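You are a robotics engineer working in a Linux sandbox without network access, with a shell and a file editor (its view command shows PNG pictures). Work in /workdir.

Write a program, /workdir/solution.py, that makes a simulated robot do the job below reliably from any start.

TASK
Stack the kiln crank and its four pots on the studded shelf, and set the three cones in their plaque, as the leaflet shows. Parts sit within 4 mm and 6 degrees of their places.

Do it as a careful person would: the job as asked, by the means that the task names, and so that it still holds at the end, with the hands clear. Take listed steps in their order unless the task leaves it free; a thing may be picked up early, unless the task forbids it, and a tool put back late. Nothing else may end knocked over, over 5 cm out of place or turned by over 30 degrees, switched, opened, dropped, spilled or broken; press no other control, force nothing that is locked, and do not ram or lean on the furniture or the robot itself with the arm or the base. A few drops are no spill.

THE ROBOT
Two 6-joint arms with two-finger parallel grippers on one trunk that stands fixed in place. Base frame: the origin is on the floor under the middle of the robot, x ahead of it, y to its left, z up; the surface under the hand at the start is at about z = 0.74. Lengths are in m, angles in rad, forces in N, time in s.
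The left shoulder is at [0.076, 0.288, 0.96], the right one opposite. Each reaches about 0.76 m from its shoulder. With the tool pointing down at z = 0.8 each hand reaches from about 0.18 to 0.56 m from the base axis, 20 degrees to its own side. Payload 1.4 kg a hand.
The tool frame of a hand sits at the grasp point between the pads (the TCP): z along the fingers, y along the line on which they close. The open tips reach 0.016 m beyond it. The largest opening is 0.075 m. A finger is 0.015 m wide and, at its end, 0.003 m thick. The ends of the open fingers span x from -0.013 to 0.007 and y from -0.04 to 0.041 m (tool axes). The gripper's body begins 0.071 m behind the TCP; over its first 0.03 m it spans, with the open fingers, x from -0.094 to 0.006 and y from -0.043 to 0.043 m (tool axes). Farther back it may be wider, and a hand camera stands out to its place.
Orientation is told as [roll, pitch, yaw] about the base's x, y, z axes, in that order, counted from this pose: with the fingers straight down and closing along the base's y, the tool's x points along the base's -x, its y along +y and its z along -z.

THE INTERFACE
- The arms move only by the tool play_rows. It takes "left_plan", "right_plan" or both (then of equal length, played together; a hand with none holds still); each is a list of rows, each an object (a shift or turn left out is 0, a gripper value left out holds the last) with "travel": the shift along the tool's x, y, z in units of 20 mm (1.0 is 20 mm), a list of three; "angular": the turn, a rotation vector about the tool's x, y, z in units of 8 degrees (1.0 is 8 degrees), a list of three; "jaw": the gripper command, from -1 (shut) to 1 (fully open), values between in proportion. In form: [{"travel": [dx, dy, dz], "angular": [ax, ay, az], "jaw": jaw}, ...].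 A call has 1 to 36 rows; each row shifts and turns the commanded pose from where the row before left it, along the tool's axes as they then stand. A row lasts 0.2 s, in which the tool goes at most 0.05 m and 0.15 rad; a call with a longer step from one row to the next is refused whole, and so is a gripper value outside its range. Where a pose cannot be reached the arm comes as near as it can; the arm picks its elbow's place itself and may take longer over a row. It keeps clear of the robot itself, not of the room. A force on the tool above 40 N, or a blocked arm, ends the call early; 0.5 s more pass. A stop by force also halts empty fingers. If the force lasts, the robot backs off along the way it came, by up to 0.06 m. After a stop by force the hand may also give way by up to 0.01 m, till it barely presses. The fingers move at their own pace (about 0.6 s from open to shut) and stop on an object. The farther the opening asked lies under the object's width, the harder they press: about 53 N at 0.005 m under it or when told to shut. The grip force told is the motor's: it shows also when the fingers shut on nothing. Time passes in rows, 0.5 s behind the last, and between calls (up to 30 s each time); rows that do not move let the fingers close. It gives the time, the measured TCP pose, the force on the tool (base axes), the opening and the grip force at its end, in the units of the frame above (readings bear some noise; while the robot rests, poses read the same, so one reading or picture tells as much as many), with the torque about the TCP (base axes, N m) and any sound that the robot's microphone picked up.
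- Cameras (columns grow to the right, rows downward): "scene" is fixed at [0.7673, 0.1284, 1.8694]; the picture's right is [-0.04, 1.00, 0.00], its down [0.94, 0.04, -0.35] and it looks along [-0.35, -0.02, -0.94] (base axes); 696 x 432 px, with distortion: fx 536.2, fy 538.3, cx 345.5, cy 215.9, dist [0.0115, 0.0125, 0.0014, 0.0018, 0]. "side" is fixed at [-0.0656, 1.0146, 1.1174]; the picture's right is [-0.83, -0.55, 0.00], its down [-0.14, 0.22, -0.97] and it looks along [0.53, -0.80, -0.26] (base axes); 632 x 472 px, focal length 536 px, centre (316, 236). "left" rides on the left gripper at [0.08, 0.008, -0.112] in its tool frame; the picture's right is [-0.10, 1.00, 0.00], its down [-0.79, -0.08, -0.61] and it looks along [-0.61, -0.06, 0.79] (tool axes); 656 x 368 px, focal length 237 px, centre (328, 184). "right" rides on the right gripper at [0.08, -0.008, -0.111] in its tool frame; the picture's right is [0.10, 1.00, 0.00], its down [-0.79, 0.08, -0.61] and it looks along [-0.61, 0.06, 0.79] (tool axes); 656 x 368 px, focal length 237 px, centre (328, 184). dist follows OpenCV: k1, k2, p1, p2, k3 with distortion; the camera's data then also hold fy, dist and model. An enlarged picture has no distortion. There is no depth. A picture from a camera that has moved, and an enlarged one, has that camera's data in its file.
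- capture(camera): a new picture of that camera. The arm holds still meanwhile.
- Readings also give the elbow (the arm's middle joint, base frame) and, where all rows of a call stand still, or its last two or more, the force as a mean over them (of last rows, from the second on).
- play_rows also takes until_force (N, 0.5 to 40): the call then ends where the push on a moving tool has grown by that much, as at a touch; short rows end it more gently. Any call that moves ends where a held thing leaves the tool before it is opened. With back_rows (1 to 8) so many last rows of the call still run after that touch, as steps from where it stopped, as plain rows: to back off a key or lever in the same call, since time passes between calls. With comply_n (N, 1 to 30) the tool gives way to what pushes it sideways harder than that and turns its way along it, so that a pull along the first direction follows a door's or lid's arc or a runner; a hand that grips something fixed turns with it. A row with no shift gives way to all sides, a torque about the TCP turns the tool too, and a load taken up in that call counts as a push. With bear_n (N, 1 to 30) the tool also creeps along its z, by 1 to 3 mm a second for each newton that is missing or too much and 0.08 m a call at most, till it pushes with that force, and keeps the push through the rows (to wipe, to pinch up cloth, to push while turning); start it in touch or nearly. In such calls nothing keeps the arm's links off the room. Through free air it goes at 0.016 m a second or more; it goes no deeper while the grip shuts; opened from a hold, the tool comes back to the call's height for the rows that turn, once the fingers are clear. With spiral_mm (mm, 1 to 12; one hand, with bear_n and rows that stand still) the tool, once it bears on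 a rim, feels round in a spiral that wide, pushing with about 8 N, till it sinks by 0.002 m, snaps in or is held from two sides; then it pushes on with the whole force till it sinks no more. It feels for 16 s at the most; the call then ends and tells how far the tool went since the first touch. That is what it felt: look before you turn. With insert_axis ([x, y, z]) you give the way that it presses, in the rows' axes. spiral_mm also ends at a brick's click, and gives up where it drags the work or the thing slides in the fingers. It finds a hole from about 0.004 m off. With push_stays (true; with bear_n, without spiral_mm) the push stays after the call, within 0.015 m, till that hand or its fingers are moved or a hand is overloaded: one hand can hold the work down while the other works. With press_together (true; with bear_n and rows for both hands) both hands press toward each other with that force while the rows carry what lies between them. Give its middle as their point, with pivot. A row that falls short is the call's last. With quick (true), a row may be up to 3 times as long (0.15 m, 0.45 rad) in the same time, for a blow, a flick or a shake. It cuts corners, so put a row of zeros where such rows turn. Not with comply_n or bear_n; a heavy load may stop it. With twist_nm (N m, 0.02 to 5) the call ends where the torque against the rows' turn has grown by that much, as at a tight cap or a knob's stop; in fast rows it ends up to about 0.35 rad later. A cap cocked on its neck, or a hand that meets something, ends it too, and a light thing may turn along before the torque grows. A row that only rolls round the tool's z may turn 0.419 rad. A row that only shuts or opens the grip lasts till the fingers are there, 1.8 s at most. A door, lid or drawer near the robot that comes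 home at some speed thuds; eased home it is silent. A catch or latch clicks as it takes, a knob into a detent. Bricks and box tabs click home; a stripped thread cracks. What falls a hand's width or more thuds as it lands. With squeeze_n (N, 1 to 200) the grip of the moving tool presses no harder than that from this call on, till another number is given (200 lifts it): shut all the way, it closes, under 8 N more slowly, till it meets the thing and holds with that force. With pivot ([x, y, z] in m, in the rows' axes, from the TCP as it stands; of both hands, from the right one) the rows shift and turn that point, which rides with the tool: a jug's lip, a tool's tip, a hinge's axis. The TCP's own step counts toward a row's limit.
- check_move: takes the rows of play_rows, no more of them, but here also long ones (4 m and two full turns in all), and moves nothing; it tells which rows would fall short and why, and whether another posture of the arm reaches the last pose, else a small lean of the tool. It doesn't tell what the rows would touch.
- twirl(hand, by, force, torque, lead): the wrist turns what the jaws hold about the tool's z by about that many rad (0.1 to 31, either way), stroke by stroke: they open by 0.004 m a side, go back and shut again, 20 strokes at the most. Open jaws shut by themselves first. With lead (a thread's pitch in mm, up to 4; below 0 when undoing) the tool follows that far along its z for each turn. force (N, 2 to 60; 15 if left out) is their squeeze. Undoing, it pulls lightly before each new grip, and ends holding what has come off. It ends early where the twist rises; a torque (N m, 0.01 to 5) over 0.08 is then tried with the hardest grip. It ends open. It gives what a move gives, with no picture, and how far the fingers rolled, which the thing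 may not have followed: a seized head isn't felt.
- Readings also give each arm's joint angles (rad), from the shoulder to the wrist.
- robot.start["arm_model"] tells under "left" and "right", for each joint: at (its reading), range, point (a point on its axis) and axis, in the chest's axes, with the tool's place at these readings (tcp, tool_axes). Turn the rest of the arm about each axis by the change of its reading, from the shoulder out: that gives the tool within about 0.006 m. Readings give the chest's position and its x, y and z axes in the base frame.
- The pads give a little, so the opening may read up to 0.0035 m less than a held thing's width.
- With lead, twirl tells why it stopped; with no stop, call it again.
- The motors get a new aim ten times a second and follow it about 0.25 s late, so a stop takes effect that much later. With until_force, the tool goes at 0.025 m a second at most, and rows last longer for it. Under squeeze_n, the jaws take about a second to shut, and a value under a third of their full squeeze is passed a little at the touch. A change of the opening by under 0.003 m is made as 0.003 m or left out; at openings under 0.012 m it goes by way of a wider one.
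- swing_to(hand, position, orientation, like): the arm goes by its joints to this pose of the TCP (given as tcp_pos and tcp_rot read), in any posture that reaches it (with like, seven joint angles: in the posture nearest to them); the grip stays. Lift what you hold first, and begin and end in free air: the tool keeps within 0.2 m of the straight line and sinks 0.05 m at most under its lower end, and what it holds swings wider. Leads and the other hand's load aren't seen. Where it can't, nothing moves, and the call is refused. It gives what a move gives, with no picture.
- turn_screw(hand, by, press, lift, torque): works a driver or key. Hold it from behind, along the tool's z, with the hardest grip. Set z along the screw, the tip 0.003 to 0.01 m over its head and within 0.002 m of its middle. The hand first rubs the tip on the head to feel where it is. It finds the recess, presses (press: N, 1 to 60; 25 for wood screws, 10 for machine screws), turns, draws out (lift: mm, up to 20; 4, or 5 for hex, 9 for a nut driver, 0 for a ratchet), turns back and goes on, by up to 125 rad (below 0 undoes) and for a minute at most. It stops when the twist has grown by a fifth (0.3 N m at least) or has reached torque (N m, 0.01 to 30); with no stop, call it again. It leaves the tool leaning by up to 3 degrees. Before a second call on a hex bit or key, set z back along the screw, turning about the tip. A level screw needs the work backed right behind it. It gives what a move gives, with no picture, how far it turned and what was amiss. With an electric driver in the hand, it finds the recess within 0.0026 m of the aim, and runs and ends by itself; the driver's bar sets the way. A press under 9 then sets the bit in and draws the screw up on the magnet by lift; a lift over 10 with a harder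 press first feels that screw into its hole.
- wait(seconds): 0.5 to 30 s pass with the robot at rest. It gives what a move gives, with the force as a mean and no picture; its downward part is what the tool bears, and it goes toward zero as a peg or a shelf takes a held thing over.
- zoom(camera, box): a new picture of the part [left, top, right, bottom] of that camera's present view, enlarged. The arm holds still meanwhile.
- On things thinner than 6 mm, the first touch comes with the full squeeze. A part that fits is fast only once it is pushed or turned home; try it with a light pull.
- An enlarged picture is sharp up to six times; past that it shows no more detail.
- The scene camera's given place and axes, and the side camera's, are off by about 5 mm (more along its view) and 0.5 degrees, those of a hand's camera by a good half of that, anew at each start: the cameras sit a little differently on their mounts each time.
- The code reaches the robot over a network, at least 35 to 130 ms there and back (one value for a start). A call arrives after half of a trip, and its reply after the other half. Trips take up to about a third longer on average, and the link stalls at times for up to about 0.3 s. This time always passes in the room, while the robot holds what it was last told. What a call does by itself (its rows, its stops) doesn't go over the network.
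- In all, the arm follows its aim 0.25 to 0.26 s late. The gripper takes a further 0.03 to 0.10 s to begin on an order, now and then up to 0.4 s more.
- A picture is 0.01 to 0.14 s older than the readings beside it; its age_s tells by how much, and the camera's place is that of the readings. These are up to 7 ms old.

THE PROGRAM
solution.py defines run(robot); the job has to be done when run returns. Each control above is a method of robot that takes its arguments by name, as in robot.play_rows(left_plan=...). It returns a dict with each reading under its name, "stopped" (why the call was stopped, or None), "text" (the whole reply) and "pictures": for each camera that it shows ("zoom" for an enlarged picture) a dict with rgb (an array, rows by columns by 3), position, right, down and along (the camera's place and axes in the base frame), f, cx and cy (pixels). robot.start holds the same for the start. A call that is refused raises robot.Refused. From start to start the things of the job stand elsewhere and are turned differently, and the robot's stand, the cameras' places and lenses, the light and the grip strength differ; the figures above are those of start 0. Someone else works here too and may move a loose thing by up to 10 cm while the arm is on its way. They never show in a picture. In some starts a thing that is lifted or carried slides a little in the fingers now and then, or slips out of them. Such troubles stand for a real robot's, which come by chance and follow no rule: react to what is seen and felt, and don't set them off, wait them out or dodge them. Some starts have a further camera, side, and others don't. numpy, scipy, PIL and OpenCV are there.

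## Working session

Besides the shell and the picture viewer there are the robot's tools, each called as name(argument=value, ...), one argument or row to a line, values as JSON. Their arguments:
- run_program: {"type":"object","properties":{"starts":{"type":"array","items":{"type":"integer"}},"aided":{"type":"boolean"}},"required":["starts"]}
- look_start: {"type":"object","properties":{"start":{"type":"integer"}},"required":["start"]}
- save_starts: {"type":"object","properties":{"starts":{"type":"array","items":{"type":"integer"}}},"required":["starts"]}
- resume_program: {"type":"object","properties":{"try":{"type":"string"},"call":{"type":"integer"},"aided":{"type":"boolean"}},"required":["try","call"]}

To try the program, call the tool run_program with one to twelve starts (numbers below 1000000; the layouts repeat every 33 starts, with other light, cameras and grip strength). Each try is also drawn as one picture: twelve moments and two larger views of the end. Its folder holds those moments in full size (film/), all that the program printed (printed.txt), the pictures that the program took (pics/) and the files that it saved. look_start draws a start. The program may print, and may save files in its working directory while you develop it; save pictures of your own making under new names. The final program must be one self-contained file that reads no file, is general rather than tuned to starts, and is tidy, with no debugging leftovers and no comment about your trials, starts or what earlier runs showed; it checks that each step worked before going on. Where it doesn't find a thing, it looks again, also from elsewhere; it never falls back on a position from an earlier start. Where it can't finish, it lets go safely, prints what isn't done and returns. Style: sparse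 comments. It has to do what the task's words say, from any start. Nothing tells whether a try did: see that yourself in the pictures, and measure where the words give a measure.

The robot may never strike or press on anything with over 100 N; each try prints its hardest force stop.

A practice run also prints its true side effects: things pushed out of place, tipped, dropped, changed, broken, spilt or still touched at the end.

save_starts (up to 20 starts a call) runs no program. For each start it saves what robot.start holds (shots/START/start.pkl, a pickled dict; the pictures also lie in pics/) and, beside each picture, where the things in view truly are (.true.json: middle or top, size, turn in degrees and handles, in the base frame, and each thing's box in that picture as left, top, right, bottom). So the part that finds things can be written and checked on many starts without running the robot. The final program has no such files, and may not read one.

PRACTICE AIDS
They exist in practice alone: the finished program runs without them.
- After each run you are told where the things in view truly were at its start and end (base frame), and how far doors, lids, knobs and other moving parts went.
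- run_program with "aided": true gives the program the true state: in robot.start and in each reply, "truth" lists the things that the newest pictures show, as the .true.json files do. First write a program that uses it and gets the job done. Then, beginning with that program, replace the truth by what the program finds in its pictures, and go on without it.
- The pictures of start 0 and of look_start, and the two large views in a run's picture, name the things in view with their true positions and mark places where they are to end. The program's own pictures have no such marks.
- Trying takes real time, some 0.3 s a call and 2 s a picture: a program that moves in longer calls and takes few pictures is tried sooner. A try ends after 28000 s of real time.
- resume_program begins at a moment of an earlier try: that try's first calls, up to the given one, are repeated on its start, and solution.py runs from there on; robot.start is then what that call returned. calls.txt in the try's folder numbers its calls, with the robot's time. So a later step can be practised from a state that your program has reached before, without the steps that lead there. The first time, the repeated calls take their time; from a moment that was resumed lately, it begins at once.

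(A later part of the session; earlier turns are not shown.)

```bash
cd /workdir && cat src/arm.py src/kin.py
```

```text
from vision import *

OPEN, EMPTY = 0.075, 0.003
BLOCKS = {
    'zero': ([0] * 6, [0.025, 0.02, 0.02, 0.03, 0.03, 0.04]),
    'base': ([0] * 5, [0.015, 0.015, 0.008, 0.015, 0.015]),
    'mount': ([0] * 6, [0.003] * 3 + [0.005] * 3),
    'sag': ([0.0007, 0.0006, 0.0045, 0.01], [0.0006, 0.0006, 0.003, 0.005]),
    'lash': ([0.0018, 0.0006, 0.0004, 0.0004, 0.0004, 0.0005], [0.0008] + [0.0003] * 5),
    'rest': ([0] * 6, [0.0006] * 3 + [0.0012] * 3),
}
ENDS = np.cumsum([0] + [len(m) for m, _ in BLOCKS.values()])
PART = {name: slice(a, b) for name, a, b in zip(BLOCKS, ENDS, ENDS[1:])}
MEANS, SIZES = (np.concatenate(column).astype(float) for column in zip(*BLOCKS.values()))
JITTER = np.array([0.0003] * 3 + [0.0007] * 3)
STICTION = np.array([0.0021, 0.0058, 0.004, 0.004, 0.0022, 0.001])  # how far each joint trails its aim


class Trouble(Exception):
    """A step did not work."""


def weight_torques(points, axes, p, R):
    masses = [(1.4, (points[1] + points[2]) / 2), (1.0, (points[2] + points[3]) / 2), (0.45, points[3]),
              (0.4, points[4] + 0.02 * R[:, 2]), (0.7, p + R @ [-0.044, 0, -0.09])]
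    out = []
    for j in range(1, 5):
        moment = sum(m * (c - points[j]) for m, c in masses[j - 1:])
        out.append(9.81 * (moment[0] * axes[j][1] - moment[1] * axes[j][0]))
    return np.array(out)


def finger_balls():
    """Balls over one finger: x, distance from its pad, z and radius."""
    rows = []
    for z, far, r in ((0.0148, -0.007, 0.0015), (0.01, -0.013, 0.002), (0.004, -0.017, 0.0025), (-0.004, -0.023, 0.003),
                      (-0.012, -0.03, 0.004), (-0.022, -0.039, 0.006), (-0.034, -0.052, 0.009), (-0.047, -0.072, 0.012),
                      (-0.061, -0.097, 0.0145)):
        first, last = 0.007 - r + 0.1 * r, far + r
        rows += [(x, r, z, r) for x in np.linspace(first, last, 2 + int((first - last) / (0.004 + 1.2 * r)))]
    return np.array(rows)


PADS = finger_balls()
PALM = np.array([(x, y, -0.08, 0.016) for x in np.linspace(-0.084, -0.004, 5) for y in (-0.029, 0, 0.029)]
                + [(-0.08, 0, -0.103, 0.024), (-0.044, 0, -0.11, 0.034), (-0.044, 0, -0.135, 0.034)])
STICK = np.array([(x, 0.1 * x, -0.121, 0.011) for x in (0.01, 0.028, 0.046, 0.062)] + [(0.086, 0.008, -0.119, 0.018)])
HAND_BALLS = 2 * len(PADS) + len(PALM) + len(STICK)


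def own_gap(hand, balls):
    """The gap between the hand and its own arm's foot and upper arm, for sets of balls."""
    foot = np.broadcast_to(np.r_[arm_root(hand) - 0.05 * UP, 0.055], (len(balls), 1, 4))
    mine = np.concatenate([foot, balls[:, HAND_BALLS + 11:HAND_BALLS + 16]], 1)[:, None]
    outer = balls[:, [0, len(PADS), HAND_BALLS - 1, HAND_BALLS - 3], None]
    return (np.linalg.norm(outer[..., :3] - mine[..., :3], axis=-1) - outer[..., 3] - mine[..., 3]).min((1, 2))


class Arm:
    """Moves one arm, and learns from its camera where the hand truly is (a Kalman filter over the arm's faults)."""

    def __init__(self, robot, hand):
        self.robot, self.hand = robot, hand
        self.x, self.P = MEANS.copy(), np.diag(SIZES ** 2)
        self.slack = self.droop = self.bare_droop = np.zeros(6)
        self.q = read_joints(hand, robot.start)
        self.read(robot.start)
        self.aim, self.seen_at = self.q.copy(), self.q.copy()
        picture = robot.start['pictures'][hand]
        eye, (p, R) = eye_of(picture), fk(hand, self.q)
        self.lens = lens_of(picture)
        self.camera = (R.T @ (eye.p - p), R.T @ eye.R)
        self.held = self.load = self.gripped = self.stopped = None

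    def read(self, reply):
        q = read_joints(self.hand, reply)
        p, R = fk(self.hand, q)
        miss = np.r_[reply[self.hand + '_tcp_pos'] - p, log(read_rot(reply[self.hand + '_tcp_rot']) @ R.T)]
        w = np.array([8.0] * 3 + [1.0] * 3)
        J = jacobian(self.hand, q) * w[:, None]
        q = q + np.linalg.solve(J.T @ J + 0.3 * np.eye(6), J.T @ (miss * w))
        self.take_up(q)
        self.refresh()
        self.width, self.squeeze = reply[self.hand + '_width'], reply[self.hand + '_finger_force']
        self.force = np.array(reply.get(self.hand + '_mean force', reply[self.hand + '_force']))

    def take_up(self, q):
        self.slack = np.clip(self.slack - (q - self.q) / (MEANS[PART['lash']] + 0.0005), -1, 1)
        self.q = q

    def bend(self, q, x):
        d = x[PART['zero']] + x[PART['lash']] * self.slack
        d[1:5] += x[PART['sag']] * weight_torques(*chain(self.hand, q))
        return d

    def frame(self, x):
        """The turn and shift from the arm's own frame to the room's."""
        base, root = x[PART['base']], arm_root(self.hand)
        turn = exp([base[3], base[4], 0.0])
        return turn, root + base[:3] - turn @ root

    def refresh(self):
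        self.bent, self.stand = self.bend(self.q, self.x), self.frame(self.x)

    def pose(self, q):
        """The tool's pose at other readings, with the arm bent as it is now."""
        (p, R), (turn, shift) = fk(self.hand, q + self.bent), self.stand
        return turn @ p + shift, turn @ R

    def balls(self, q, width, loaded=False):
        """For many readings, the tool's places and balls over the hand and the arm."""
        (_, shoulder, elbow, wrist, centre, _), axes, p, R = chain(self.hand, q + self.bent)
        hand = np.tile(np.vstack([PADS, PADS, PALM, STICK * [1, SIDE[self.hand], 1, 1]]), (len(q), 1, 1))
        hand[:, :2 * len(PADS), 1] += np.reshape(width, (-1, 1)) / 2
        hand[:, :len(PADS), 1] *= -1
        links = [centre + k * axes[4] for k in (0, 0.045, 0.078)] + [(centre + wrist) / 2]
        links += [*np.linspace(wrist, elbow, 7), *np.linspace(elbow, shoulder, 6)[1:]]
        pts = [hand[..., :3] @ R.swapaxes(1, 2) + p[:, None], np.stack(links, 1)]
        radii = [hand[0, :, 3], np.r_[0.038, 0.038, 0.038, np.full(len(links) - 3, 0.045)]]
        if loaded and self.held is not None:
            cover = self.held.shape.cover
            pts.append((cover[:, :3] @ self.load[1].T + self.load[0]) @ R.swapaxes(1, 2) + p[:, None])
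            radii.append(cover[:, 3])
        turn, shift = self.stand
        pts = np.concatenate(pts, 1) @ turn.T + shift
        return p @ turn.T + shift, np.dstack([pts, np.tile(np.concatenate(radii), (len(q), 1))])

    def detours(self, q):
        """Postures over and behind one."""
        p, R = self.pose(q)
        back = unit((arm_root(self.hand) - p) * [1, 1, 0])
        moves = ((0.03, 0), (0.07, 0), (0.12, 0), (0.19, 0), (0.02, 0.06), (0.07, 0.07), (0.14, 0.08), (0.04, 0.14))
        return [d for d in (self.rough_joints(p + up * UP + r * back, R) for up, r in moves) if within(d, 0.03)]

    def drawn_in(self, az, r, z, tilt):
        return self.rough_joints(arm_root(self.hand) * [1, 1, 0] + rz(az) @ [r, 0, z], tool_rot(az, tilt))

    def havens(self):
        """Postures near the arm's foot, to pass through."""
        found = (self.drawn_in(az, *rest) for az in np.arange(-1.6, 1.7, 0.4)
                 for rest in ((0.3, 0.9, 0.2), (0.42, 0.9, 0.4), (0.24, 1.0, 0.2), (0.38, 1.04, 0.6), (0.3, 1.18, 0.8)))
        return [q for q in found if within(q, 0.03)]

    def tool(self, x=None):
        x = self.x if x is None else x
        p, R = fk(self.hand, self.q + self.bend(self.q, x))
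        (turn, shift), rest = self.frame(x), x[PART['rest']]
        return turn @ p + shift + rest[:3], exp(rest[3:]) @ turn @ R

    def lens_pose(self, x=None):
        """The camera's pose in the tool's frame."""
        mount = (self.x if x is None else x)[PART['mount']]
        return self.camera[0] + mount[:3], exp(mount[3:]) @ self.camera[1]

    def eye(self, x=None):
        (p, R), (at, axes) = self.tool(x), self.lens_pose(x)
        return Eye(p + R @ at, R @ axes)

    def rough_joints(self, p, R):
        turn, shift = self.stand
        return ik(self.hand, (p - shift) @ turn, turn.T @ R) - self.bent

    def joints(self, p, R):
        """The readings at which the tool truly has this pose."""
        rest = self.x[PART['rest']]
        q = self.rough_joints(p - rest[:3], exp(-rest[3:]) @ R)
        if not within(q, -0.01):
            raise Trouble('a pose is out of reach')
        return q + self.bent - self.bend(q, self.x)

    def expect(self):
        """The camera pose that the model expects, a square root of its covariance, and its slopes."""
        keep, rest = math.exp(-np.abs(self.q - self.seen_at).max() / 0.4), PART['rest']
        self.seen_at = self.q.copy()
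        self.x[rest] *= keep
        self.P[rest] *= keep
        self.P[:, rest] *= keep
        self.P[rest, rest] += np.diag((1 - keep ** 2) * SIZES[rest] ** 2)
        eye, J = self.eye(), []
        for step in np.eye(len(self.x)) * 1e-5:
            other = self.eye(self.x + step)
            J.append(np.r_[other.p - eye.p, log(other.R @ eye.R.T)] / 1e-5)
        J = np.array(J).T
        return eye, np.linalg.cholesky(J @ self.P @ J.T + np.diag(JITTER ** 2)), J

    def learn(self, J, root, twist, covariance):
        S = root @ root.T
        gain = self.P @ J.T @ np.linalg.inv(S)
        self.x = self.x + gain @ twist
        self.P = self.P - gain @ (S - covariance) @ gain.T
        self.refresh()

    def hold(self, body, anew=True):
        """Notes where a body lies in the hand; anew, also as the place where it was gripped."""
        p, R = self.tool()
        self.held, self.load = body, (R.T @ (body.p - p), R.T @ body.R)
        self.gripped = self.load if anew else self.gripped

    def centre(self, point, across):
        """The pads square the held body: one of its points comes between them, one of its axes across them."""
        at, axes = self.load
        middle = (at + axes @ point) * [1, 0, 1]
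        axes = exp(np.cross(axes @ across, [0, 1, 0])) @ axes
        self.load = self.gripped = (middle - axes @ point, axes)

    def carry(self):
        if self.held is not None:
            p, R = self.tool()
            self.held.p, self.held.R = p + R @ self.load[0], R @ self.load[1]

    def tool_for(self, p, R):
        """The tool's pose that puts the held body there."""
        axes = R @ self.load[1].T
        return p - axes @ self.load[0], axes

    def play(self, aims, **options):
        """Sends joint aims as rows; without any, one row that stands still."""
        poses, rows = [fk(self.hand, q) for q in [self.aim] + aims], []
        for (p0, A), (p1, B) in zip(poses, poses[1:]):
            turn = log(A.T @ B)
            n = math.ceil(max(np.linalg.norm(p1 - p0) / 0.048, np.linalg.norm(turn) / 0.145, 0.5))
            rows += [{'travel': ((p1 - p0) @ A @ exp(k * turn / n) / n / 0.02).tolist(),
                      'angular': (np.degrees(turn / n) / 8).tolist()} for k in range(n)]
        rows = rows or [{'jaw': options.pop('jaw')}]
        for first in range(0, len(rows), 36):
            try:
                reply = self.robot.play_rows(**{self.hand + '_plan': rows[first:first + 36]}, **options)
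            except self.robot.Refused as refusal:
                raise Trouble(f'a move of the {self.hand} arm was refused: {refusal}')
            self.stopped = reply['stopped'] or next((key for key in reply if 'out of reach' in key), None)
            if self.stopped:
                break
        for q in () if self.stopped else aims[:-1]:
            self.take_up(q - aims[-1] + read_joints(self.hand, reply))
        self.read(reply)
        self.aim = self.q.copy() if self.stopped else aims[-1] if aims else self.aim
        self.carry()

    def follow(self, path, pace=1.0, eased=True, gain=0.7, **options):
        """Moves the joints through waypoints, aiming ahead by their friction and droop."""
        aims, q = [], self.q
        for goal in path:
            lead = self.droop + STICTION * np.clip((goal - q) / 0.002, -1, 1)
            (p0, A), (p1, B) = fk(self.hand, q), fk(self.hand, goal)
            size = max(np.abs(goal - q).max() / 0.1, np.linalg.norm(p1 - p0) / 0.035, np.linalg.norm(log(A.T @ B)) / 0.11)
            t = np.linspace(0, 1, math.ceil(size / pace * (1 + 0.5 * eased) + 0.001) + 1 + 2 * eased)[bool(aims):]
            aims += [np.clip(q + (goal - q) * s + lead, LOW, HIGH) for s in (t * t * (3 - 2 * t) if eased else t)]
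            q = goal
        self.play(aims, **options)
        if self.stopped:
            raise Trouble(f'the {self.hand} arm was stopped: {self.stopped}')
        self.droop = np.clip(self.droop + gain * (q - self.q), -0.06, 0.06)
        if self.held is None:
            self.bare_droop = self.droop
        elif self.width < EMPTY:
            raise Trouble(f'the {self.held.kind} has slipped out')

    def grip(self, width, squeeze=200):
        self.play([], jaw=float(np.clip(2 * width / OPEN - 1, -1, 1)), squeeze_n=squeeze)

    def shift(self, p, R, pace=0.4, gain=0.5, **options):
        """A straight move to a true pose."""
        p0, A = self.tool()
        n = max(1, math.ceil(max(np.linalg.norm(p - p0) / 0.012, np.linalg.norm(log(R @ A.T)) / 0.04)))
        path = [self.joints(p0 + (p - p0) * k / n, exp(log(R @ A.T) * k / n) @ A) for k in range(1, n + 1)]
        self.follow(path, pace, False, gain, **options)

    def settle(self, p, R, slack=0.001, upright=0.0015, point=(0, 0, 0), tries=6):
        """Nudges the arm till a point of the tool stands where that pose puts it; returns the miss."""
        for left in range(tries, -1, -1):
            at, axes = self.tool()
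            miss = p + R @ point - at - axes @ point
            if left == 0 or (math.hypot(*miss[:2]) < slack and abs(miss[2]) < upright
                             and np.linalg.norm(log(R @ axes.T)) < 0.012):
                return miss
            self.shift(p, R)
import math
import numpy as np
import cv2
from scipy.spatial import ConvexHull
from scipy.spatial.distance import cdist
from scipy.spatial.transform import Rotation

R0 = np.diag([-1.0, 1.0, -1.0])
UP = np.array([0.0, 0.0, 1.0])
SIDE = {'left': 1.0, 'right': -1.0}
UPPER, FORE, BEND, WRIST, SHOULDER = 0.264, 0.25224, 0.24017, 0.074, 0.02
TO_WRIST = np.array([-0.044, 0.0, -0.1663])
LOW = np.array([-2.5, -1.535, 0.035, -1.535, -1.535, -2.059])
HIGH = np.array([2.5, 2.059, 3.054, 1.535, 1.535, 2.059])


def about(axis, angle):
    R = np.zeros(np.shape(angle) + (3, 3))
    i, j = (axis + 1) % 3, (axis + 2) % 3
    R[..., axis, axis] = 1
    R[..., i, i] = R[..., j, j] = np.cos(angle)
    R[..., j, i] = np.sin(angle)
    R[..., i, j] = -R[..., j, i]
    return R


def rx(angle):
    return about(0, angle)


def ry(angle):
    return about(1, angle)


def rz(angle):
    return about(2, angle)


def exp(v):
    return cv2.Rodrigues(np.asarray(v, float))[0]


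def log(R):
    return Rotation.from_matrix(R).as_rotvec()


def unit(v):
    return v / np.linalg.norm(v)


def wrap(a, period=2 * math.pi):
    return (a + period / 2) % period - period / 2


def tool_rot(yaw, tilt=0.0, roll=0.0):
    """Tool axes with the fingers leaning toward yaw by tilt."""
    return rz(yaw) @ ry(-tilt) @ rx(roll) @ R0


def read_rot(rpy):
    return rz(rpy[2]) @ ry(rpy[1]) @ rx(rpy[0]) @ R0


def arm_root(hand):
    return np.array([0.06, 0.3 * SIDE[hand], 0.96])


def chain(hand, q):
    """Joint points, joint axes, tool place and tool axes at the six joint angles (or at many sets of them)."""
    az, a, b, c, sway, roll = np.moveaxis(q, -1, 0)
    A = rz(az)
    out, across = A[..., 0], A[..., 1]
    root = arm_root(hand) + 0 * out
    shoulder = root + SHOULDER * out
    elbow = shoulder + UPPER * (A @ ry(a))[..., 2]
    wrist = elbow + FORE * (A @ ry(a + b - BEND))[..., 2]
    B = A @ ry(a + b + c - math.pi)
    centre = wrist - WRIST * B[..., 2]
    C = B @ rx(sway)
    R = C @ rz(roll) @ R0
    points = np.array([root, shoulder, elbow, wrist, centre, centre])
    axes = np.array([A[..., 2], across, across, across, B[..., 0], C[..., 2]])
    return points, axes, centre - R @ TO_WRIST, R


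def fk(hand, q):
    return chain(hand, q)[2:]


def jacobian(hand, q):
    points, axes, p, _ = chain(hand, q)
    return np.vstack([np.cross(axes, p - points).T, axes.T])


def ik(hand, p, R):
    """Joint angles for tool poses (elbow up); not a number where one is too far."""
    x, y, z = np.moveaxis(p + R @ TO_WRIST - arm_root(hand), -1, 0)
    az = np.arctan2(y, x)
    M = rz(-az) @ R @ R0
    lean = np.arctan2(M[..., 0, 2], M[..., 2, 2])
    sway = -np.arcsin(np.clip(M[..., 1, 2], -1, 1))
    roll = np.arctan2(M[..., 1, 0], M[..., 1, 1])
    u = np.hypot(x, y) - SHOULDER + WRIST * np.sin(lean)
    v = z + WRIST * np.cos(lean)
    c = (u * u + v * v - UPPER ** 2 - FORE ** 2) / (2 * UPPER * FORE)
    e = np.arccos(np.where(np.abs(c) < 1, c, np.nan))
    a = np.arctan2(u, v) - np.arctan2(FORE * np.sin(e), UPPER + FORE * np.cos(e))
    return np.stack([az, a, e + BEND, lean + math.pi - a - e - BEND, sway, roll], -1)


def within(q, margin):
    return ((q > LOW + margin) & (q < HIGH - margin)).all(-1)


def read_joints(hand, reply):
    j, s = reply[hand + '_joint angles'], SIDE[hand]
    return np.array([-s * j[0], j[1], j[3], j[4], s * (j[5] - math.pi / 2), s * j[6]])
```

```bash
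cd /workdir && cat src/sight.py src/plan.py
```

```text
from plan import *
from itertools import permutations, product

SURE = 0.55
FLOOR = doubt_of(0.0004, 0.0003, 0.004, 0.004)
PLAY = np.array([0.0012, 0.0006, 0.0004, 0.008, 0.008, 0.025])  # how a held part may lie off its grip
CONE_PLAY = np.array([0.001, 0.0004, 0.0004, 0.015, 0.04, 0.008])
SLIDES = grid((0.018, 0.001), 0, 0, 0, 0, (0.45, 0.03))
FAR_SLIDES = grid((0.03, 0.0015), (0.012, 0.002), 0, 0, 0, (0.9, 0.05))
LOST, SOCKET = 0.015, 0.0051
SOCKETS = {'rack': [(x, 0.002, SOCKET) for x in (-0.036, 0, 0.036)], 'plaque': [(x, 0.002, SOCKET) for x in (-0.028, 0, 0.028)]}
FLIPS = {'rack': (0, 0, 0), 'plaque': (0, 0, 0), **dict.fromkeys(CONES, (0, -0.004, 0))}
UPRIGHT, FLAT, OVER = (0.0, np.eye(3)), rx(math.pi / 2), rx(math.pi)
RESTS = {
    'setter': [UPRIGHT],
    'plaque': [UPRIGHT, (0.015, FLAT), (0.015, FLAT.T), (0.0159, OVER)],
    **{k: [UPRIGHT, (SHAPES[k].radius, FLAT)] for k in PILLARS},
    **{k: [UPRIGHT, (SHAPES[k].radius, FLAT), (SHAPES[k].height, OVER)] for k in POTS},
    **dict.fromkeys(CONES, [UPRIGHT, (0.0043, rx(-math.pi / 2 - 0.04))]),
}


def zoom_box(lens, middle, times):
    """The box of an enlarged picture round a pixel."""
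    size = lens[2]
    half = size / times / 2
    middle = np.clip(middle, half, size - half)
    return [int(round(v)) for v in np.r_[middle - half, middle + half]]


def pixels_in(lens, eye, pts):
    c = (pts - eye.p) @ eye.R
    return lens[1] + lens[0] * c[..., :2] / np.maximum(c[..., 2:], 1e-3)


def toward(p, ideal, reach):
    """A point moved a little toward where it would ideally be."""
    off = (ideal - p) * [1, 1, 0]
    return np.r_[(p + off * min(1, reach / (np.linalg.norm(off) + 1e-9)))[:2], ideal[2]]


def blur_of(root):
    """The doubt of a camera's direction."""
    return np.linalg.norm(root[3:], axis=1).max()


def grip_twists(arm):
    """Twists of the held body: shifts downward, outward and across the pads, and turns about those ways."""
    p, R = arm.tool()
    out = unit(np.cross(R[:, 1], UP))
    ways = np.c_[np.cross(R[:, 1], out), out, R[:, 1]]
    return np.block([[ways, np.cross(ways.T, arm.held.p - p).T], [np.zeros((3, 3)), ways]])


class Sight:
    """Keeps the room's bodies and the arms' faults in step with the cameras."""

    def __init__(self, robot):
        self.robot, self.scene = robot, robot.start['pictures']['scene']
        self.eye = eye_of(self.scene)
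        self.room = Room(find_corner(View(self.scene, self.eye)))
        self.suspects, self.lost = set(), []

    def picture(self, camera, box=None):
        if box is None:
            return self.robot.capture(camera=camera)['pictures'][camera]
        return self.robot.zoom(camera=camera, box=box)['pictures']['zoom']

    def mosaic(self):
        """The table in the scene camera, pieced together from enlarged pictures."""
        lens, area = lens_of(self.scene), self.room.area + [-0.03, 0.03]
        spots = spots_in(area, 0.02)
        uv = pixels_in(lens, self.eye, np.vstack([lifted(spots, TABLE), lifted(spots, TABLE + 0.09)]))
        uv = uv[((uv > 0) & (uv < lens[2])).all(1)]
        times = float(np.clip((self.eye.p[2] - TABLE) / lens[0] / 0.0009, 1.5, 6))
        low, span, tile = uv.min(0), np.ptp(uv, axis=0), lens[2] / times * 0.9
        f, centre = lens[0] * times, (lens[1] - low) * times
        rgb = np.zeros((int(span[1] * times), int(span[0] * times), 3), np.uint8)
        for cell in np.unique((uv - low) // tile, axis=0):
            part = self.picture('scene', zoom_box(lens, low + (cell + 0.5) * tile, times))
            k = f / part['f']
            M = np.c_[k * np.eye(2), centre - 0.5 - k * (np.array([part['cx'], part['cy']]) - 0.5)]
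            cv2.warpAffine(np.ascontiguousarray(part['rgb'][:, :, :3]), M, rgb.shape[1::-1], rgb, cv2.INTER_LINEAR,
                           cv2.BORDER_TRANSPARENT)
        return View({'rgb': rgb, 'f': f, 'cx': centre[0], 'cy': centre[1]}, self.eye)

    def survey(self):
        """The first map, from the scene camera."""
        view = self.mosaic()
        for kinds, least in ((('shelf', 'setter'), 0.35), (COUNTS, SURE)):
            self.room.bodies = []
            self.scan(view, kinds, least)
            loose = {b: spread_of(standing_doubt(b, 0.02, 0.05)) for b in self.room.bodies}
            Fit([view], self.room.bodies, loose, spread_of(doubt_of(0.002, 0.012, 0.008, 0.002))).settle()
        self.room.furnish(find_corner(view), np.zeros(3))

    def missing(self):
        counts = {**COUNTS, **dict.fromkeys(CONES, 1)}
        return {kind: n - len(self.room.all(kind)) for kind, n in counts.items() if n > len(self.room.all(kind))}

    def admit(self, body):
        body.doubt = standing_doubt(body, 0.002, 0.03)
        self.room.bodies.append(body)

    def lose(self, body):
        self.room.bodies.remove(body)
        self.suspects.discard(body)
        self.lost.append(body.p)

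    def overview(self):
        """The scene camera's view, lined up with the map; marks the bodies that it doesn't show."""
        view, bodies = self.mosaic(), self.room.bodies
        fit = Fit([view], bodies, {b: spread_of(b.doubt) for b in bodies}, spread_of(doubt_of(0.002, 0.004, 0.003, 0.002)))
        fit.settle()
        for body in bodies:
            share, count = fit.support([body])
            if share < 0.25 and count > 20:
                self.suspects.add(body)
        return fit

    def scan_fallen(self, view, blockers):
        """Adds the missing bodies that a view shows in any way that they can rest, on the table or on the stack."""
        room = self.room
        levels = [(TABLE, room.area)] + [(b.p[2] + top, b.p[:2, None] + [-r, r]) for kind, top, r in
                                         (('shelf', SHELF_TOP, 0.15), ('setter', PLATE, 0.06)) for b in room.all(kind)]
        for kind in set(self.missing()) - {'shelf', 'rack'}:
            found = [f for z, area in levels for height, R in RESTS[kind]
                     for f in search(view, kind, area, room.bodies + list(blockers), 1, Body(kind, SHAPES[kind], (z + height) * UP, R))]
            score, body = max(found, key=lambda f: f[0], default=(0, None))
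            if score > SURE:
                self.admit(body)

    def scan(self, view, kinds, least=SURE, blockers=()):
        """Adds the missing bodies of these kinds that a view shows."""
        room = self.room
        for kind in kinds:
            count = self.missing().get(kind, 0)
            if count and kind not in CONES:
                for score, body in search(view, kind, room.area, room.bodies + list(blockers), count)[:count]:
                    if score > least:
                        self.admit(body)
        if room.one('rack') and set(kinds) & set(self.missing()) & set(CONES) or 'rack' in kinds and room.one('rack'):
            self.scan_cones(view, room.one('rack'), blockers)

    def scan_cones(self, view, rack, blockers):
        """Tells the cones in the rack by colour, and which way round they stand."""
        room, kinds, options = self.room, [k for k in CONES if k in self.missing()], []
        for turn in (0, math.pi) if kinds else ():
            holder = rack.copy(R=rack.R @ rz(turn))
            free = [p for p in holder.at(SOCKETS['rack']) if all(np.linalg.norm(p - b.p) > 0.015 for b in room.all(*CONES))]
            order = max(permutations(free, min(len(kinds), len(free))),
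                        key=lambda ps: sum(likeness(view, k, p + PROBES[k]).mean() for k, p in zip(kinds, ps)))
            cones = [Body(k, SHAPES[k], p, holder.R) for k, p in zip(kinds, order)]
            scores = [judge(view, b, room.bodies + cones + list(blockers), 0.003, 0.1) for b in cones]
            options.append((sum(scores), holder.R, [b for b, score in zip(cones, scores) if score > 0.4]))
        if options:
            _, R, cones = max(options, key=lambda o: o[0])
            rack.R = R if len(cones) > 1 else rack.R
            for body in cones:
                self.admit(body)

    def find_mount(self, arm):
        """Learns how the hand camera sits from the fingers' edges."""
        eye = Eye(*arm.lens_pose())
        view = View(self.picture(arm.hand, zoom_box(arm.lens, arm.lens[1], 2)), eye)
        eye.p = eye.p + UP
        root = np.diag(SIZES[PART['mount']])
        fit = Fit([view], [Body('fingers', make_finger_edges(arm.width), UP)], {}, root, gap=2)
        fit.sweep(eye, grid((0.01, 0.001), (0.007, 0.001), (0.01, 0.001), 0, 0, 0), 4)
        if fit.settle((6, 5, 4, 3, 2, 2)).support()[0] < 0.4:
            return False
        arm.learn(np.eye(len(arm.x))[PART['mount']], root, fit.twist(eye), fit.covariance(eye))
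        return True

    def align(self, arm, eye, root):
        """Fits the map and what the hand holds to a new picture from the hand's camera."""
        arm.carry()
        view, held, (p, R) = View(self.picture(arm.hand), eye), arm.held, arm.tool()
        riders = [Body('gripper', make_gripper(arm.width), p, R)]
        bodies = [b for b in self.room.bodies if np.linalg.norm(b.p - eye.p) < 0.55]
        loose = {b: spread_of(b.doubt) for b in bodies}
        if held is not None:
            loose[held] = grip_twists(arm) * (CONE_PLAY if held.kind in CONES else PLAY)
            riders.append(held)
        fit = Fit([view], bodies, loose, root, riders[:1], riders, gap=3)
        if held is not None:
            fit.anchor(held, p + R @ arm.gripped[0], R @ arm.gripped[1])
        if blur_of(root) > LOST:
            fit.sweep(eye, grid(0, 0, 0, *[(0.12, 0.02)] * 3), 6)
            fit.sweep(eye, grid(*[(0.024, 0.012)] * 2, (0.012, 0.012), *[(0.04, 0.02)] * 3), 5)
        if blur_of(root) > 0.006:
            fit.sweep(eye, grid(*[(0.006, 0.006)] * 3, *[(0.03, 0.01)] * 3), 3)
        return fit.settle((6, 5, 4, 3, 2))

    def chase(self, fit, body, wanted):
        """Tries a standing body the other way round, and a little way off if it is wanted or fits badly."""
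        share, count = fit.support([body])
        if count < 60 and not wanted or np.linalg.norm(body.p - fit.eye.p) > 0.28:
            return
        if body.kind in FLIPS and body.lean < 0.1 and (wanted or body.kind == 'rack'):
            fit.leap(body, np.r_[body.R @ FLIPS[body.kind], math.pi * UP][None], 0.05)
        turn = (0.3, min(0.1, 0.0015 / body.shape.radius)) if body.doubt[5] else 0
        twists = grid((0.012, 0.0012), (0.012, 0.0012), 0, 0, 0, turn)
        if wanted:
            fit.leap(body, twists, 0.06)
        elif share < 0.45:
            fit.leap(body, twists, 0.25, spread_of(standing_doubt(body, 0.002, 0.03)))

    def look(self, arm, focus=(), target=None):
        """Corrects the arm, what it holds and the bodies in view from its camera; a focus is also seen enlarged."""
        eye, root, J = arm.expect()
        fit, held = self.align(arm, eye, root), arm.held
        standing = [b for b in fit.bodies if b is not held]
        for body in standing if blur_of(root) < LOST else ():
            self.chase(fit, body, body is target)
        if focus:
            uv = pixels_in(arm.lens, eye, np.vstack([b.at(b.shape.corners) for b in focus]))
            times = float(np.clip((arm.lens[2] / (np.ptp(uv, axis=0) + 16)).min(), 1.6, 4))
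            box = zoom_box(arm.lens, (uv.min(0) + uv.max(0)) / 2, times)
            fit.views.append(View(self.picture(arm.hand, box), eye))
            fit.again((6, 4, 3, 2))
        slid = held is not None and fit.leap(held, SLIDES @ grip_twists(arm).T, 0.1)
        if held is not None and fit.support([held])[0] < 0.45:
            slid |= fit.leap(held, FAR_SLIDES @ grip_twists(arm).T, 0.2)
        astray = [b for b in standing for share, count in [fit.support([b])]
                  if share < 0.35 and count > 30 and np.linalg.norm(b.p - eye.p) < 0.4]
        if astray:
            fit.without(astray)
        share, count = fit.support([b for b in standing if b not in astray])
        proven = share >= 0.5 and count >= 60 * (1 + len(astray))
        if not proven and (blur_of(root) > LOST or len(astray) > 2 or (count >= 60 and share < 0.45)):
            fit.undo()
            return None
        arm.learn(J, root, fit.twist(eye), fit.covariance(eye))
        if held is not None:
            arm.hold(held, slid)
        self.suspects.update(astray)
        for body in standing:
            share, count = fit.support([body])
            if share > 0.55 and count > 15:
                self.suspects.discard(body)
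                body.doubt = np.maximum(np.sqrt(np.diag(fit.covariance(body))), FLOOR) * (body.doubt > 0)
        self.socket([b for b in standing if b.kind in CONES and b.lean < 0.1])
        return fit

    def socket(self, cones):
        """A cone cannot stand far from the middle of its socket."""
        for holder in self.room.all(*SOCKETS):
            for cone, at in product(cones, holder.at(SOCKETS[holder.kind])):
                if np.linalg.norm(cone.p - at) < 0.004 and abs(wrap(cone.yaw - holder.yaw, PERIODS[cone.kind])) < 0.3:
                    cone.p = toward(at, cone.p, 0.0005)

    def vantages(self, arm, spots, weights):
        """Postures from which the hand camera sees most of these points, best first, with what each one sees."""
        az, r, z, tilt, roll = (a.ravel() for a in np.meshgrid(
            np.arange(-1.4, 1.5, 0.2), (0.16, 0.23, 0.3, 0.38, 0.46), (0.88, 0.94, 1.01), (-0.3, 0.0, 0.3), (-0.9, 0.0, 0.9)))
        R = rz(az) @ ry(-tilt) @ rz(roll) @ R0
        p = arm_root(arm.hand) * [1, 1, 0] + np.c_[r * np.cos(az), r * np.sin(az), z]
        q = arm.rough_joints(p, R)
        usable = within(q, 0.1) & (q[:, 2] > BEND + 0.4)
        p, R, q = p[usable], R[usable], q[usable]
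        at, axes = arm.lens_pose()
        c = (spots - (p + R @ at)[:, None]) @ (R @ axes)
        uv = arm.lens[1] + arm.lens[0] * c[..., :2] / np.maximum(c[..., 2:], 1e-3)
        far = np.linalg.norm(c, axis=2)
        seen = ((uv > 25) & (uv < arm.lens[2] - 25)).all(2) * np.clip((0.55 - far) / 0.25, 0, 1)
        found, blocks = [], [b for b in self.room.bodies if b.p[2] > TABLE + 0.01]
        best = np.argsort(-seen @ weights)[:120]
        best = best[self.room.sweep_gaps(arm, q[best], OPEN, None)[1] > 0.018][:25] if len(best) else best
        for k in best:
            gripper = Body('gripper', make_gripper(arm.width), p[k], R[k])
            found.append((q[k], seen[k] * ~hidden(Eye(p[k] + R[k] @ at, R[k] @ axes), spots, blocks + [gripper])))
        return sorted(found, key=lambda f: -f[1] @ weights)
from room import *

WIDTHS = {'blue': 0.0535, 'pink': 0.0555, 'green': 0.0555, 'yellow': 0.0555, 'tall': 0.0246, 'short': 0.0246,
          'setter': 0.022, 'plaque': 0.03, **dict.fromkeys(CONES, 0.0095)}
SQUEEZES = {'setter': 45, 'plaque': 30, **dict.fromkeys(POTS + PILLARS, 30), **dict.fromkeys(CONES, 20)}
TILTS = np.radians([-40, -30, -20, -10, 0, 10, 20, 28, 35, 41, 46, 50, 54, 59, 65])
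REGRASP, RISE = 2.5, 0.032
TIPS = np.array([[0.006, 0, 0.0163], [-0.007, 0, 0.0155], [-0.013, 0, 0.01]])


class Grasp:
    """The tool's pose in a part's frame, with the pad's point put on the part's point.

    A hand that leans sideways to take a part rights it between the pads, so it gives it without that lean."""

    def __init__(self, kind, point, yaw, tilt, floor, cost=0.0, pad=(-0.002, 0, 0.004), width=None, room=0.018, lean=0.0):
        R, self.point = tool_rot(yaw, tilt), np.array(point, float)
        p = self.point - R @ pad
        p[2] = max(p[2], floor - (TIPS @ R[2]).min())
        turn = exp(lean * rz(yaw)[:, 0])
        self.poses = [(self.point + turn @ (p - self.point) + 0.018 * abs(lean) * UP, turn @ R), (p, R)]
        self.width, self.squeeze = width or WIDTHS[kind], SQUEEZES[kind]
        self.openings = [min(self.width + room, OPEN), self.width + 0.009]
        self.cost = cost + 0.6 * (wrap(tilt) - 0.2) ** 2 + 15 * abs(lean)

    def as_held(self, load):
        """This grasp as the part truly lies in the hand."""
        grasp = copy.copy(self)
        grasp.poses = [(-load[0] @ load[1], load[1].T)] * 2
        return grasp


def grasps_for(kind, tilts=TILTS):
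    out = []
    for t in tilts:
        if kind in POTS:
            z = {'blue': 0.038, 'yellow': 0.0235}.get(kind, 0.017)
            out += [Grasp(kind, (0, 0, z), 0, t, 0.005, cost, room=room) for room, cost in ((0.02, 0), (0.011, 0.8))]
        elif kind in PILLARS:
            body = SHAPES[kind].height - PEG
            out += [Grasp(kind, (0, 0, body - 0.014), 0, t, 0.005, cost, room=room) for room, cost in ((0.02, 0), (0.011, 0.8))]
            out.append(Grasp(kind, (0, 0, body + 0.009), 0, t, body + 0.002, 2.5, (-0.001, 0, 0.009), 0.0108))
        elif kind == 'setter':
            out += [Grasp(kind, (0, 0.044, 0.006), yaw, t, 0.002, cost, (-0.002, 0, 0.011))
                    for yaw, cost in ((-math.pi / 2, 0), (math.pi / 2, 0.2))]
            out.append(Grasp(kind, (0, RING, 0.006), -math.pi / 2, t, 0.002, 4, (-0.002, 0, 0.011), 0.0306))
        elif kind == 'plaque':
            out += [Grasp(kind, (x, 0, 0.009), yaw, t, 0.0035, 15 * abs(x), (-0.002, 0, 0.009), room=0.013, lean=lean)
                    for yaw in (0, math.pi) for x in (-0.028, -0.014, 0, 0.014, 0.028) for lean in (0, -0.22, 0.22)]
        else:
            out += [Grasp(kind, (0, -0.0015, z), yaw, t, 0.016, cost, room=0.012)
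                    for yaw in (0, math.pi) for z, cost in ((0.032, 0), (0.042, 0.4))]
    return out


GRASPS = {kind: grasps_for(kind) for kind in WIDTHS}


def spins_of(body):
    """Turns about a part's own axis that leave it looking the same."""
    return np.arange(0, 2 * math.pi - 0.01, PERIODS.get(body.kind, math.pi / 12))


class Stance:
    """One arm's pose at a part that stands somewhere, for one grasp."""

    def __init__(self, arm, grasp, spin, p, R, cost):
        self.arm, self.grasp, self.spin, self.p, self.R, self.cost = arm, grasp, spin, p, R, cost

    def tool_at(self, body):
        return body.at(self.p), body.R @ self.R


def strain(q):
    """How awkward postures are."""
    tight = np.maximum(0.3 - np.minimum(q - LOW, HIGH - q), 0) / 0.2
    straight = np.maximum(0.9 - q[..., 2] + BEND, 0) / 0.4
    return (tight ** 2).sum(-1) + straight ** 2 + 0.5 * q[..., 4] ** 2 + 0.12 * q[..., 5] ** 2


def stances(room, arm, body, grasps, rise, skip, giving=False, spare=1.0):
    """For each grasp the best stance at a part, from which the hand can also rise that far."""
    if not grasps:
        return {}
    spins, heights = spins_of(body), np.linspace(0, rise, 2 + int(rise / 0.025))
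    which, spin = (a.ravel() for a in np.meshgrid(np.arange(len(grasps)), spins))
    places, axes = (np.array([g.poses[giving][k] for g in grasps])[which] for k in (0, 1))
    places, axes = (rz(spin) @ places[..., None])[..., 0], rz(spin) @ axes
    p, R = body.at(places), body.R @ axes
    q = arm.rough_joints(p + heights[:, None, None] * UP, R)
    left = np.flatnonzero((within(q, 0.02 + 0.03 * spare) & (q[..., 2] > BEND + 0.14 + 0.08 * spare)).all(0) & (np.abs(R[:, 2, 1]) < 0.55))
    cost, crowding, widths = strain(q).max(0), np.zeros(len(p)), np.array([g.openings[giving] for g in grasps])[which]
    for level in q:
        if len(left) == 0:
            return {}
        balls = arm.balls(level[left], widths[left])[1]
        gaps = np.vstack([room.gaps(balls, skip), own_gap(arm.hand, balls)])
        crowding[left] = np.maximum(crowding[left], ((np.maximum(0.012 - gaps, 0) / 0.006) ** 2).sum(0))
        left = left[(gaps.min(0) > 0.0012 * spare) & ((balls[..., 2] - balls[..., 3]).min(1) > TABLE)]
        left = left[np.argsort((cost + crowding)[left])]
        left = left[np.tril(which[left] == which[left, None]).sum(1) <= 5]
    return {grasps[which[k]]: Stance(arm, grasps[which[k]], spin[k], places[k], axes[k], cost[k] + crowding[k])
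            for k in left[::-1]}


class Move:
    """One carry of a part by one arm."""

    def __init__(self, body, take, give, goal):
        self.body, self.take, self.give, self.goal = body, take, give, goal
        self.cost, self.origin, self.setbacks = take.cost + give.cost + take.grasp.cost, body.p.copy(), 0


def best_move(body, takes, gives, goal):
    moves = [Move(body, takes[g], gives[g], goal) for g in takes if g in gives]
    return min(moves, key=lambda m: m.cost, default=None)


def rise_for(body):
    """How far a part is lifted before it is carried off."""
    return 0.03 if body.kind in ('setter', 'plaque') else 0.04


def free_spots(room, body, toward):
    """Clear places on the table for a part, the handiest first."""
    upright = Body(body.kind, body.shape, (0, 0, 0), rz(body.yaw) if body.R[2, 2] > 0.9 else np.eye(3))
    spots = lifted(spots_in(room.area, 0.0125), TABLE)
    spots = spots[room.on_table(spots, body.shape.radius + 0.018)]
    rim = np.vstack([np.zeros(2), polygon(body.shape.radius, 10), polygon(body.shape.radius / 2, 5)])
    spare = np.zeros(len(spots))
    for extra in (0.012, 0.024, 0.036):
        balls = np.dstack([spots[:, None] + lifted(rim, 0.008), np.full((len(spots), len(rim)), extra)])
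        spare += room.gaps(balls, [body]).min(0) > 0
    cost = toward(spots) - 0.03 * spare
    chosen = []
    for k in np.argsort(cost):
        if spare[k] and all(np.linalg.norm(spots[k] - c.p) > 0.035 for c in chosen):
            chosen.append(upright.copy(spots[k]))
            if len(chosen) == 14:
                break
    return chosen


def plan_move(room, arms, bodies, goal, shunned):
    """The next carry that brings one of these like parts to a goal: straight there, or to a spot on the table."""
    kind = bodies[0].kind
    there = [b for b in bodies if np.linalg.norm(b.p - goal.p) < 0.03]
    gives = {a: stances(room, a, goal, GRASPS[kind], RISE, there, True) for a in arms}
    takes = {(b, a): stances(room, a, b, GRASPS[kind], rise_for(b), [b]) for b in there or bodies for a in arms}
    for (b, a), take in takes.items():
        for grasp, stance in take.items():
            stance.cost += sum(0.7 * (b is c) + 0.5 * (a is s.arm) + 1.5 * (grasp is s.grasp) for c, s in shunned)
    direct = [best_move(b, take, gives[a], goal) for (b, a), take in takes.items()]
    best = min(filter(None, direct), key=lambda m: m.cost, default=None)
    ends = {a: min(s.cost + s.grasp.cost for s in give.values()) for a, give in gives.items() if give}
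    starts = {key: min(s.cost + s.grasp.cost for s in take.values()) for key, take in takes.items() if take}
    if not ends or not starts:
        return best
    last = min(ends, key=ends.get)
    body, first = min(starts, key=lambda key: starts[key] + 0.3 * (key[1] is not last))
    least, total = starts[body, first] + ends[last] + REGRASP, best.cost if best else np.inf

    def reach(spots):
        return np.max([np.abs(np.linalg.norm((spots - arm_root(a.hand))[:, :2], axis=1) - 0.35) for a in (first, last)], 0)

    for spot in free_spots(room, body, reach) if least < total else ():
        put = best_move(body, takes[body, first], stances(room, first, spot, list(takes[body, first]), 0.04, [body], True), spot)
        again = put and best_move(body, stances(room, last, spot, list(gives[last]), 0.04, [body]), gives[last], goal)
        if again and put.cost + again.cost + REGRASP < total:
            best, total = put, put.cost + again.cost + REGRASP
        if total < least + 1.0:
            break
    return best
```

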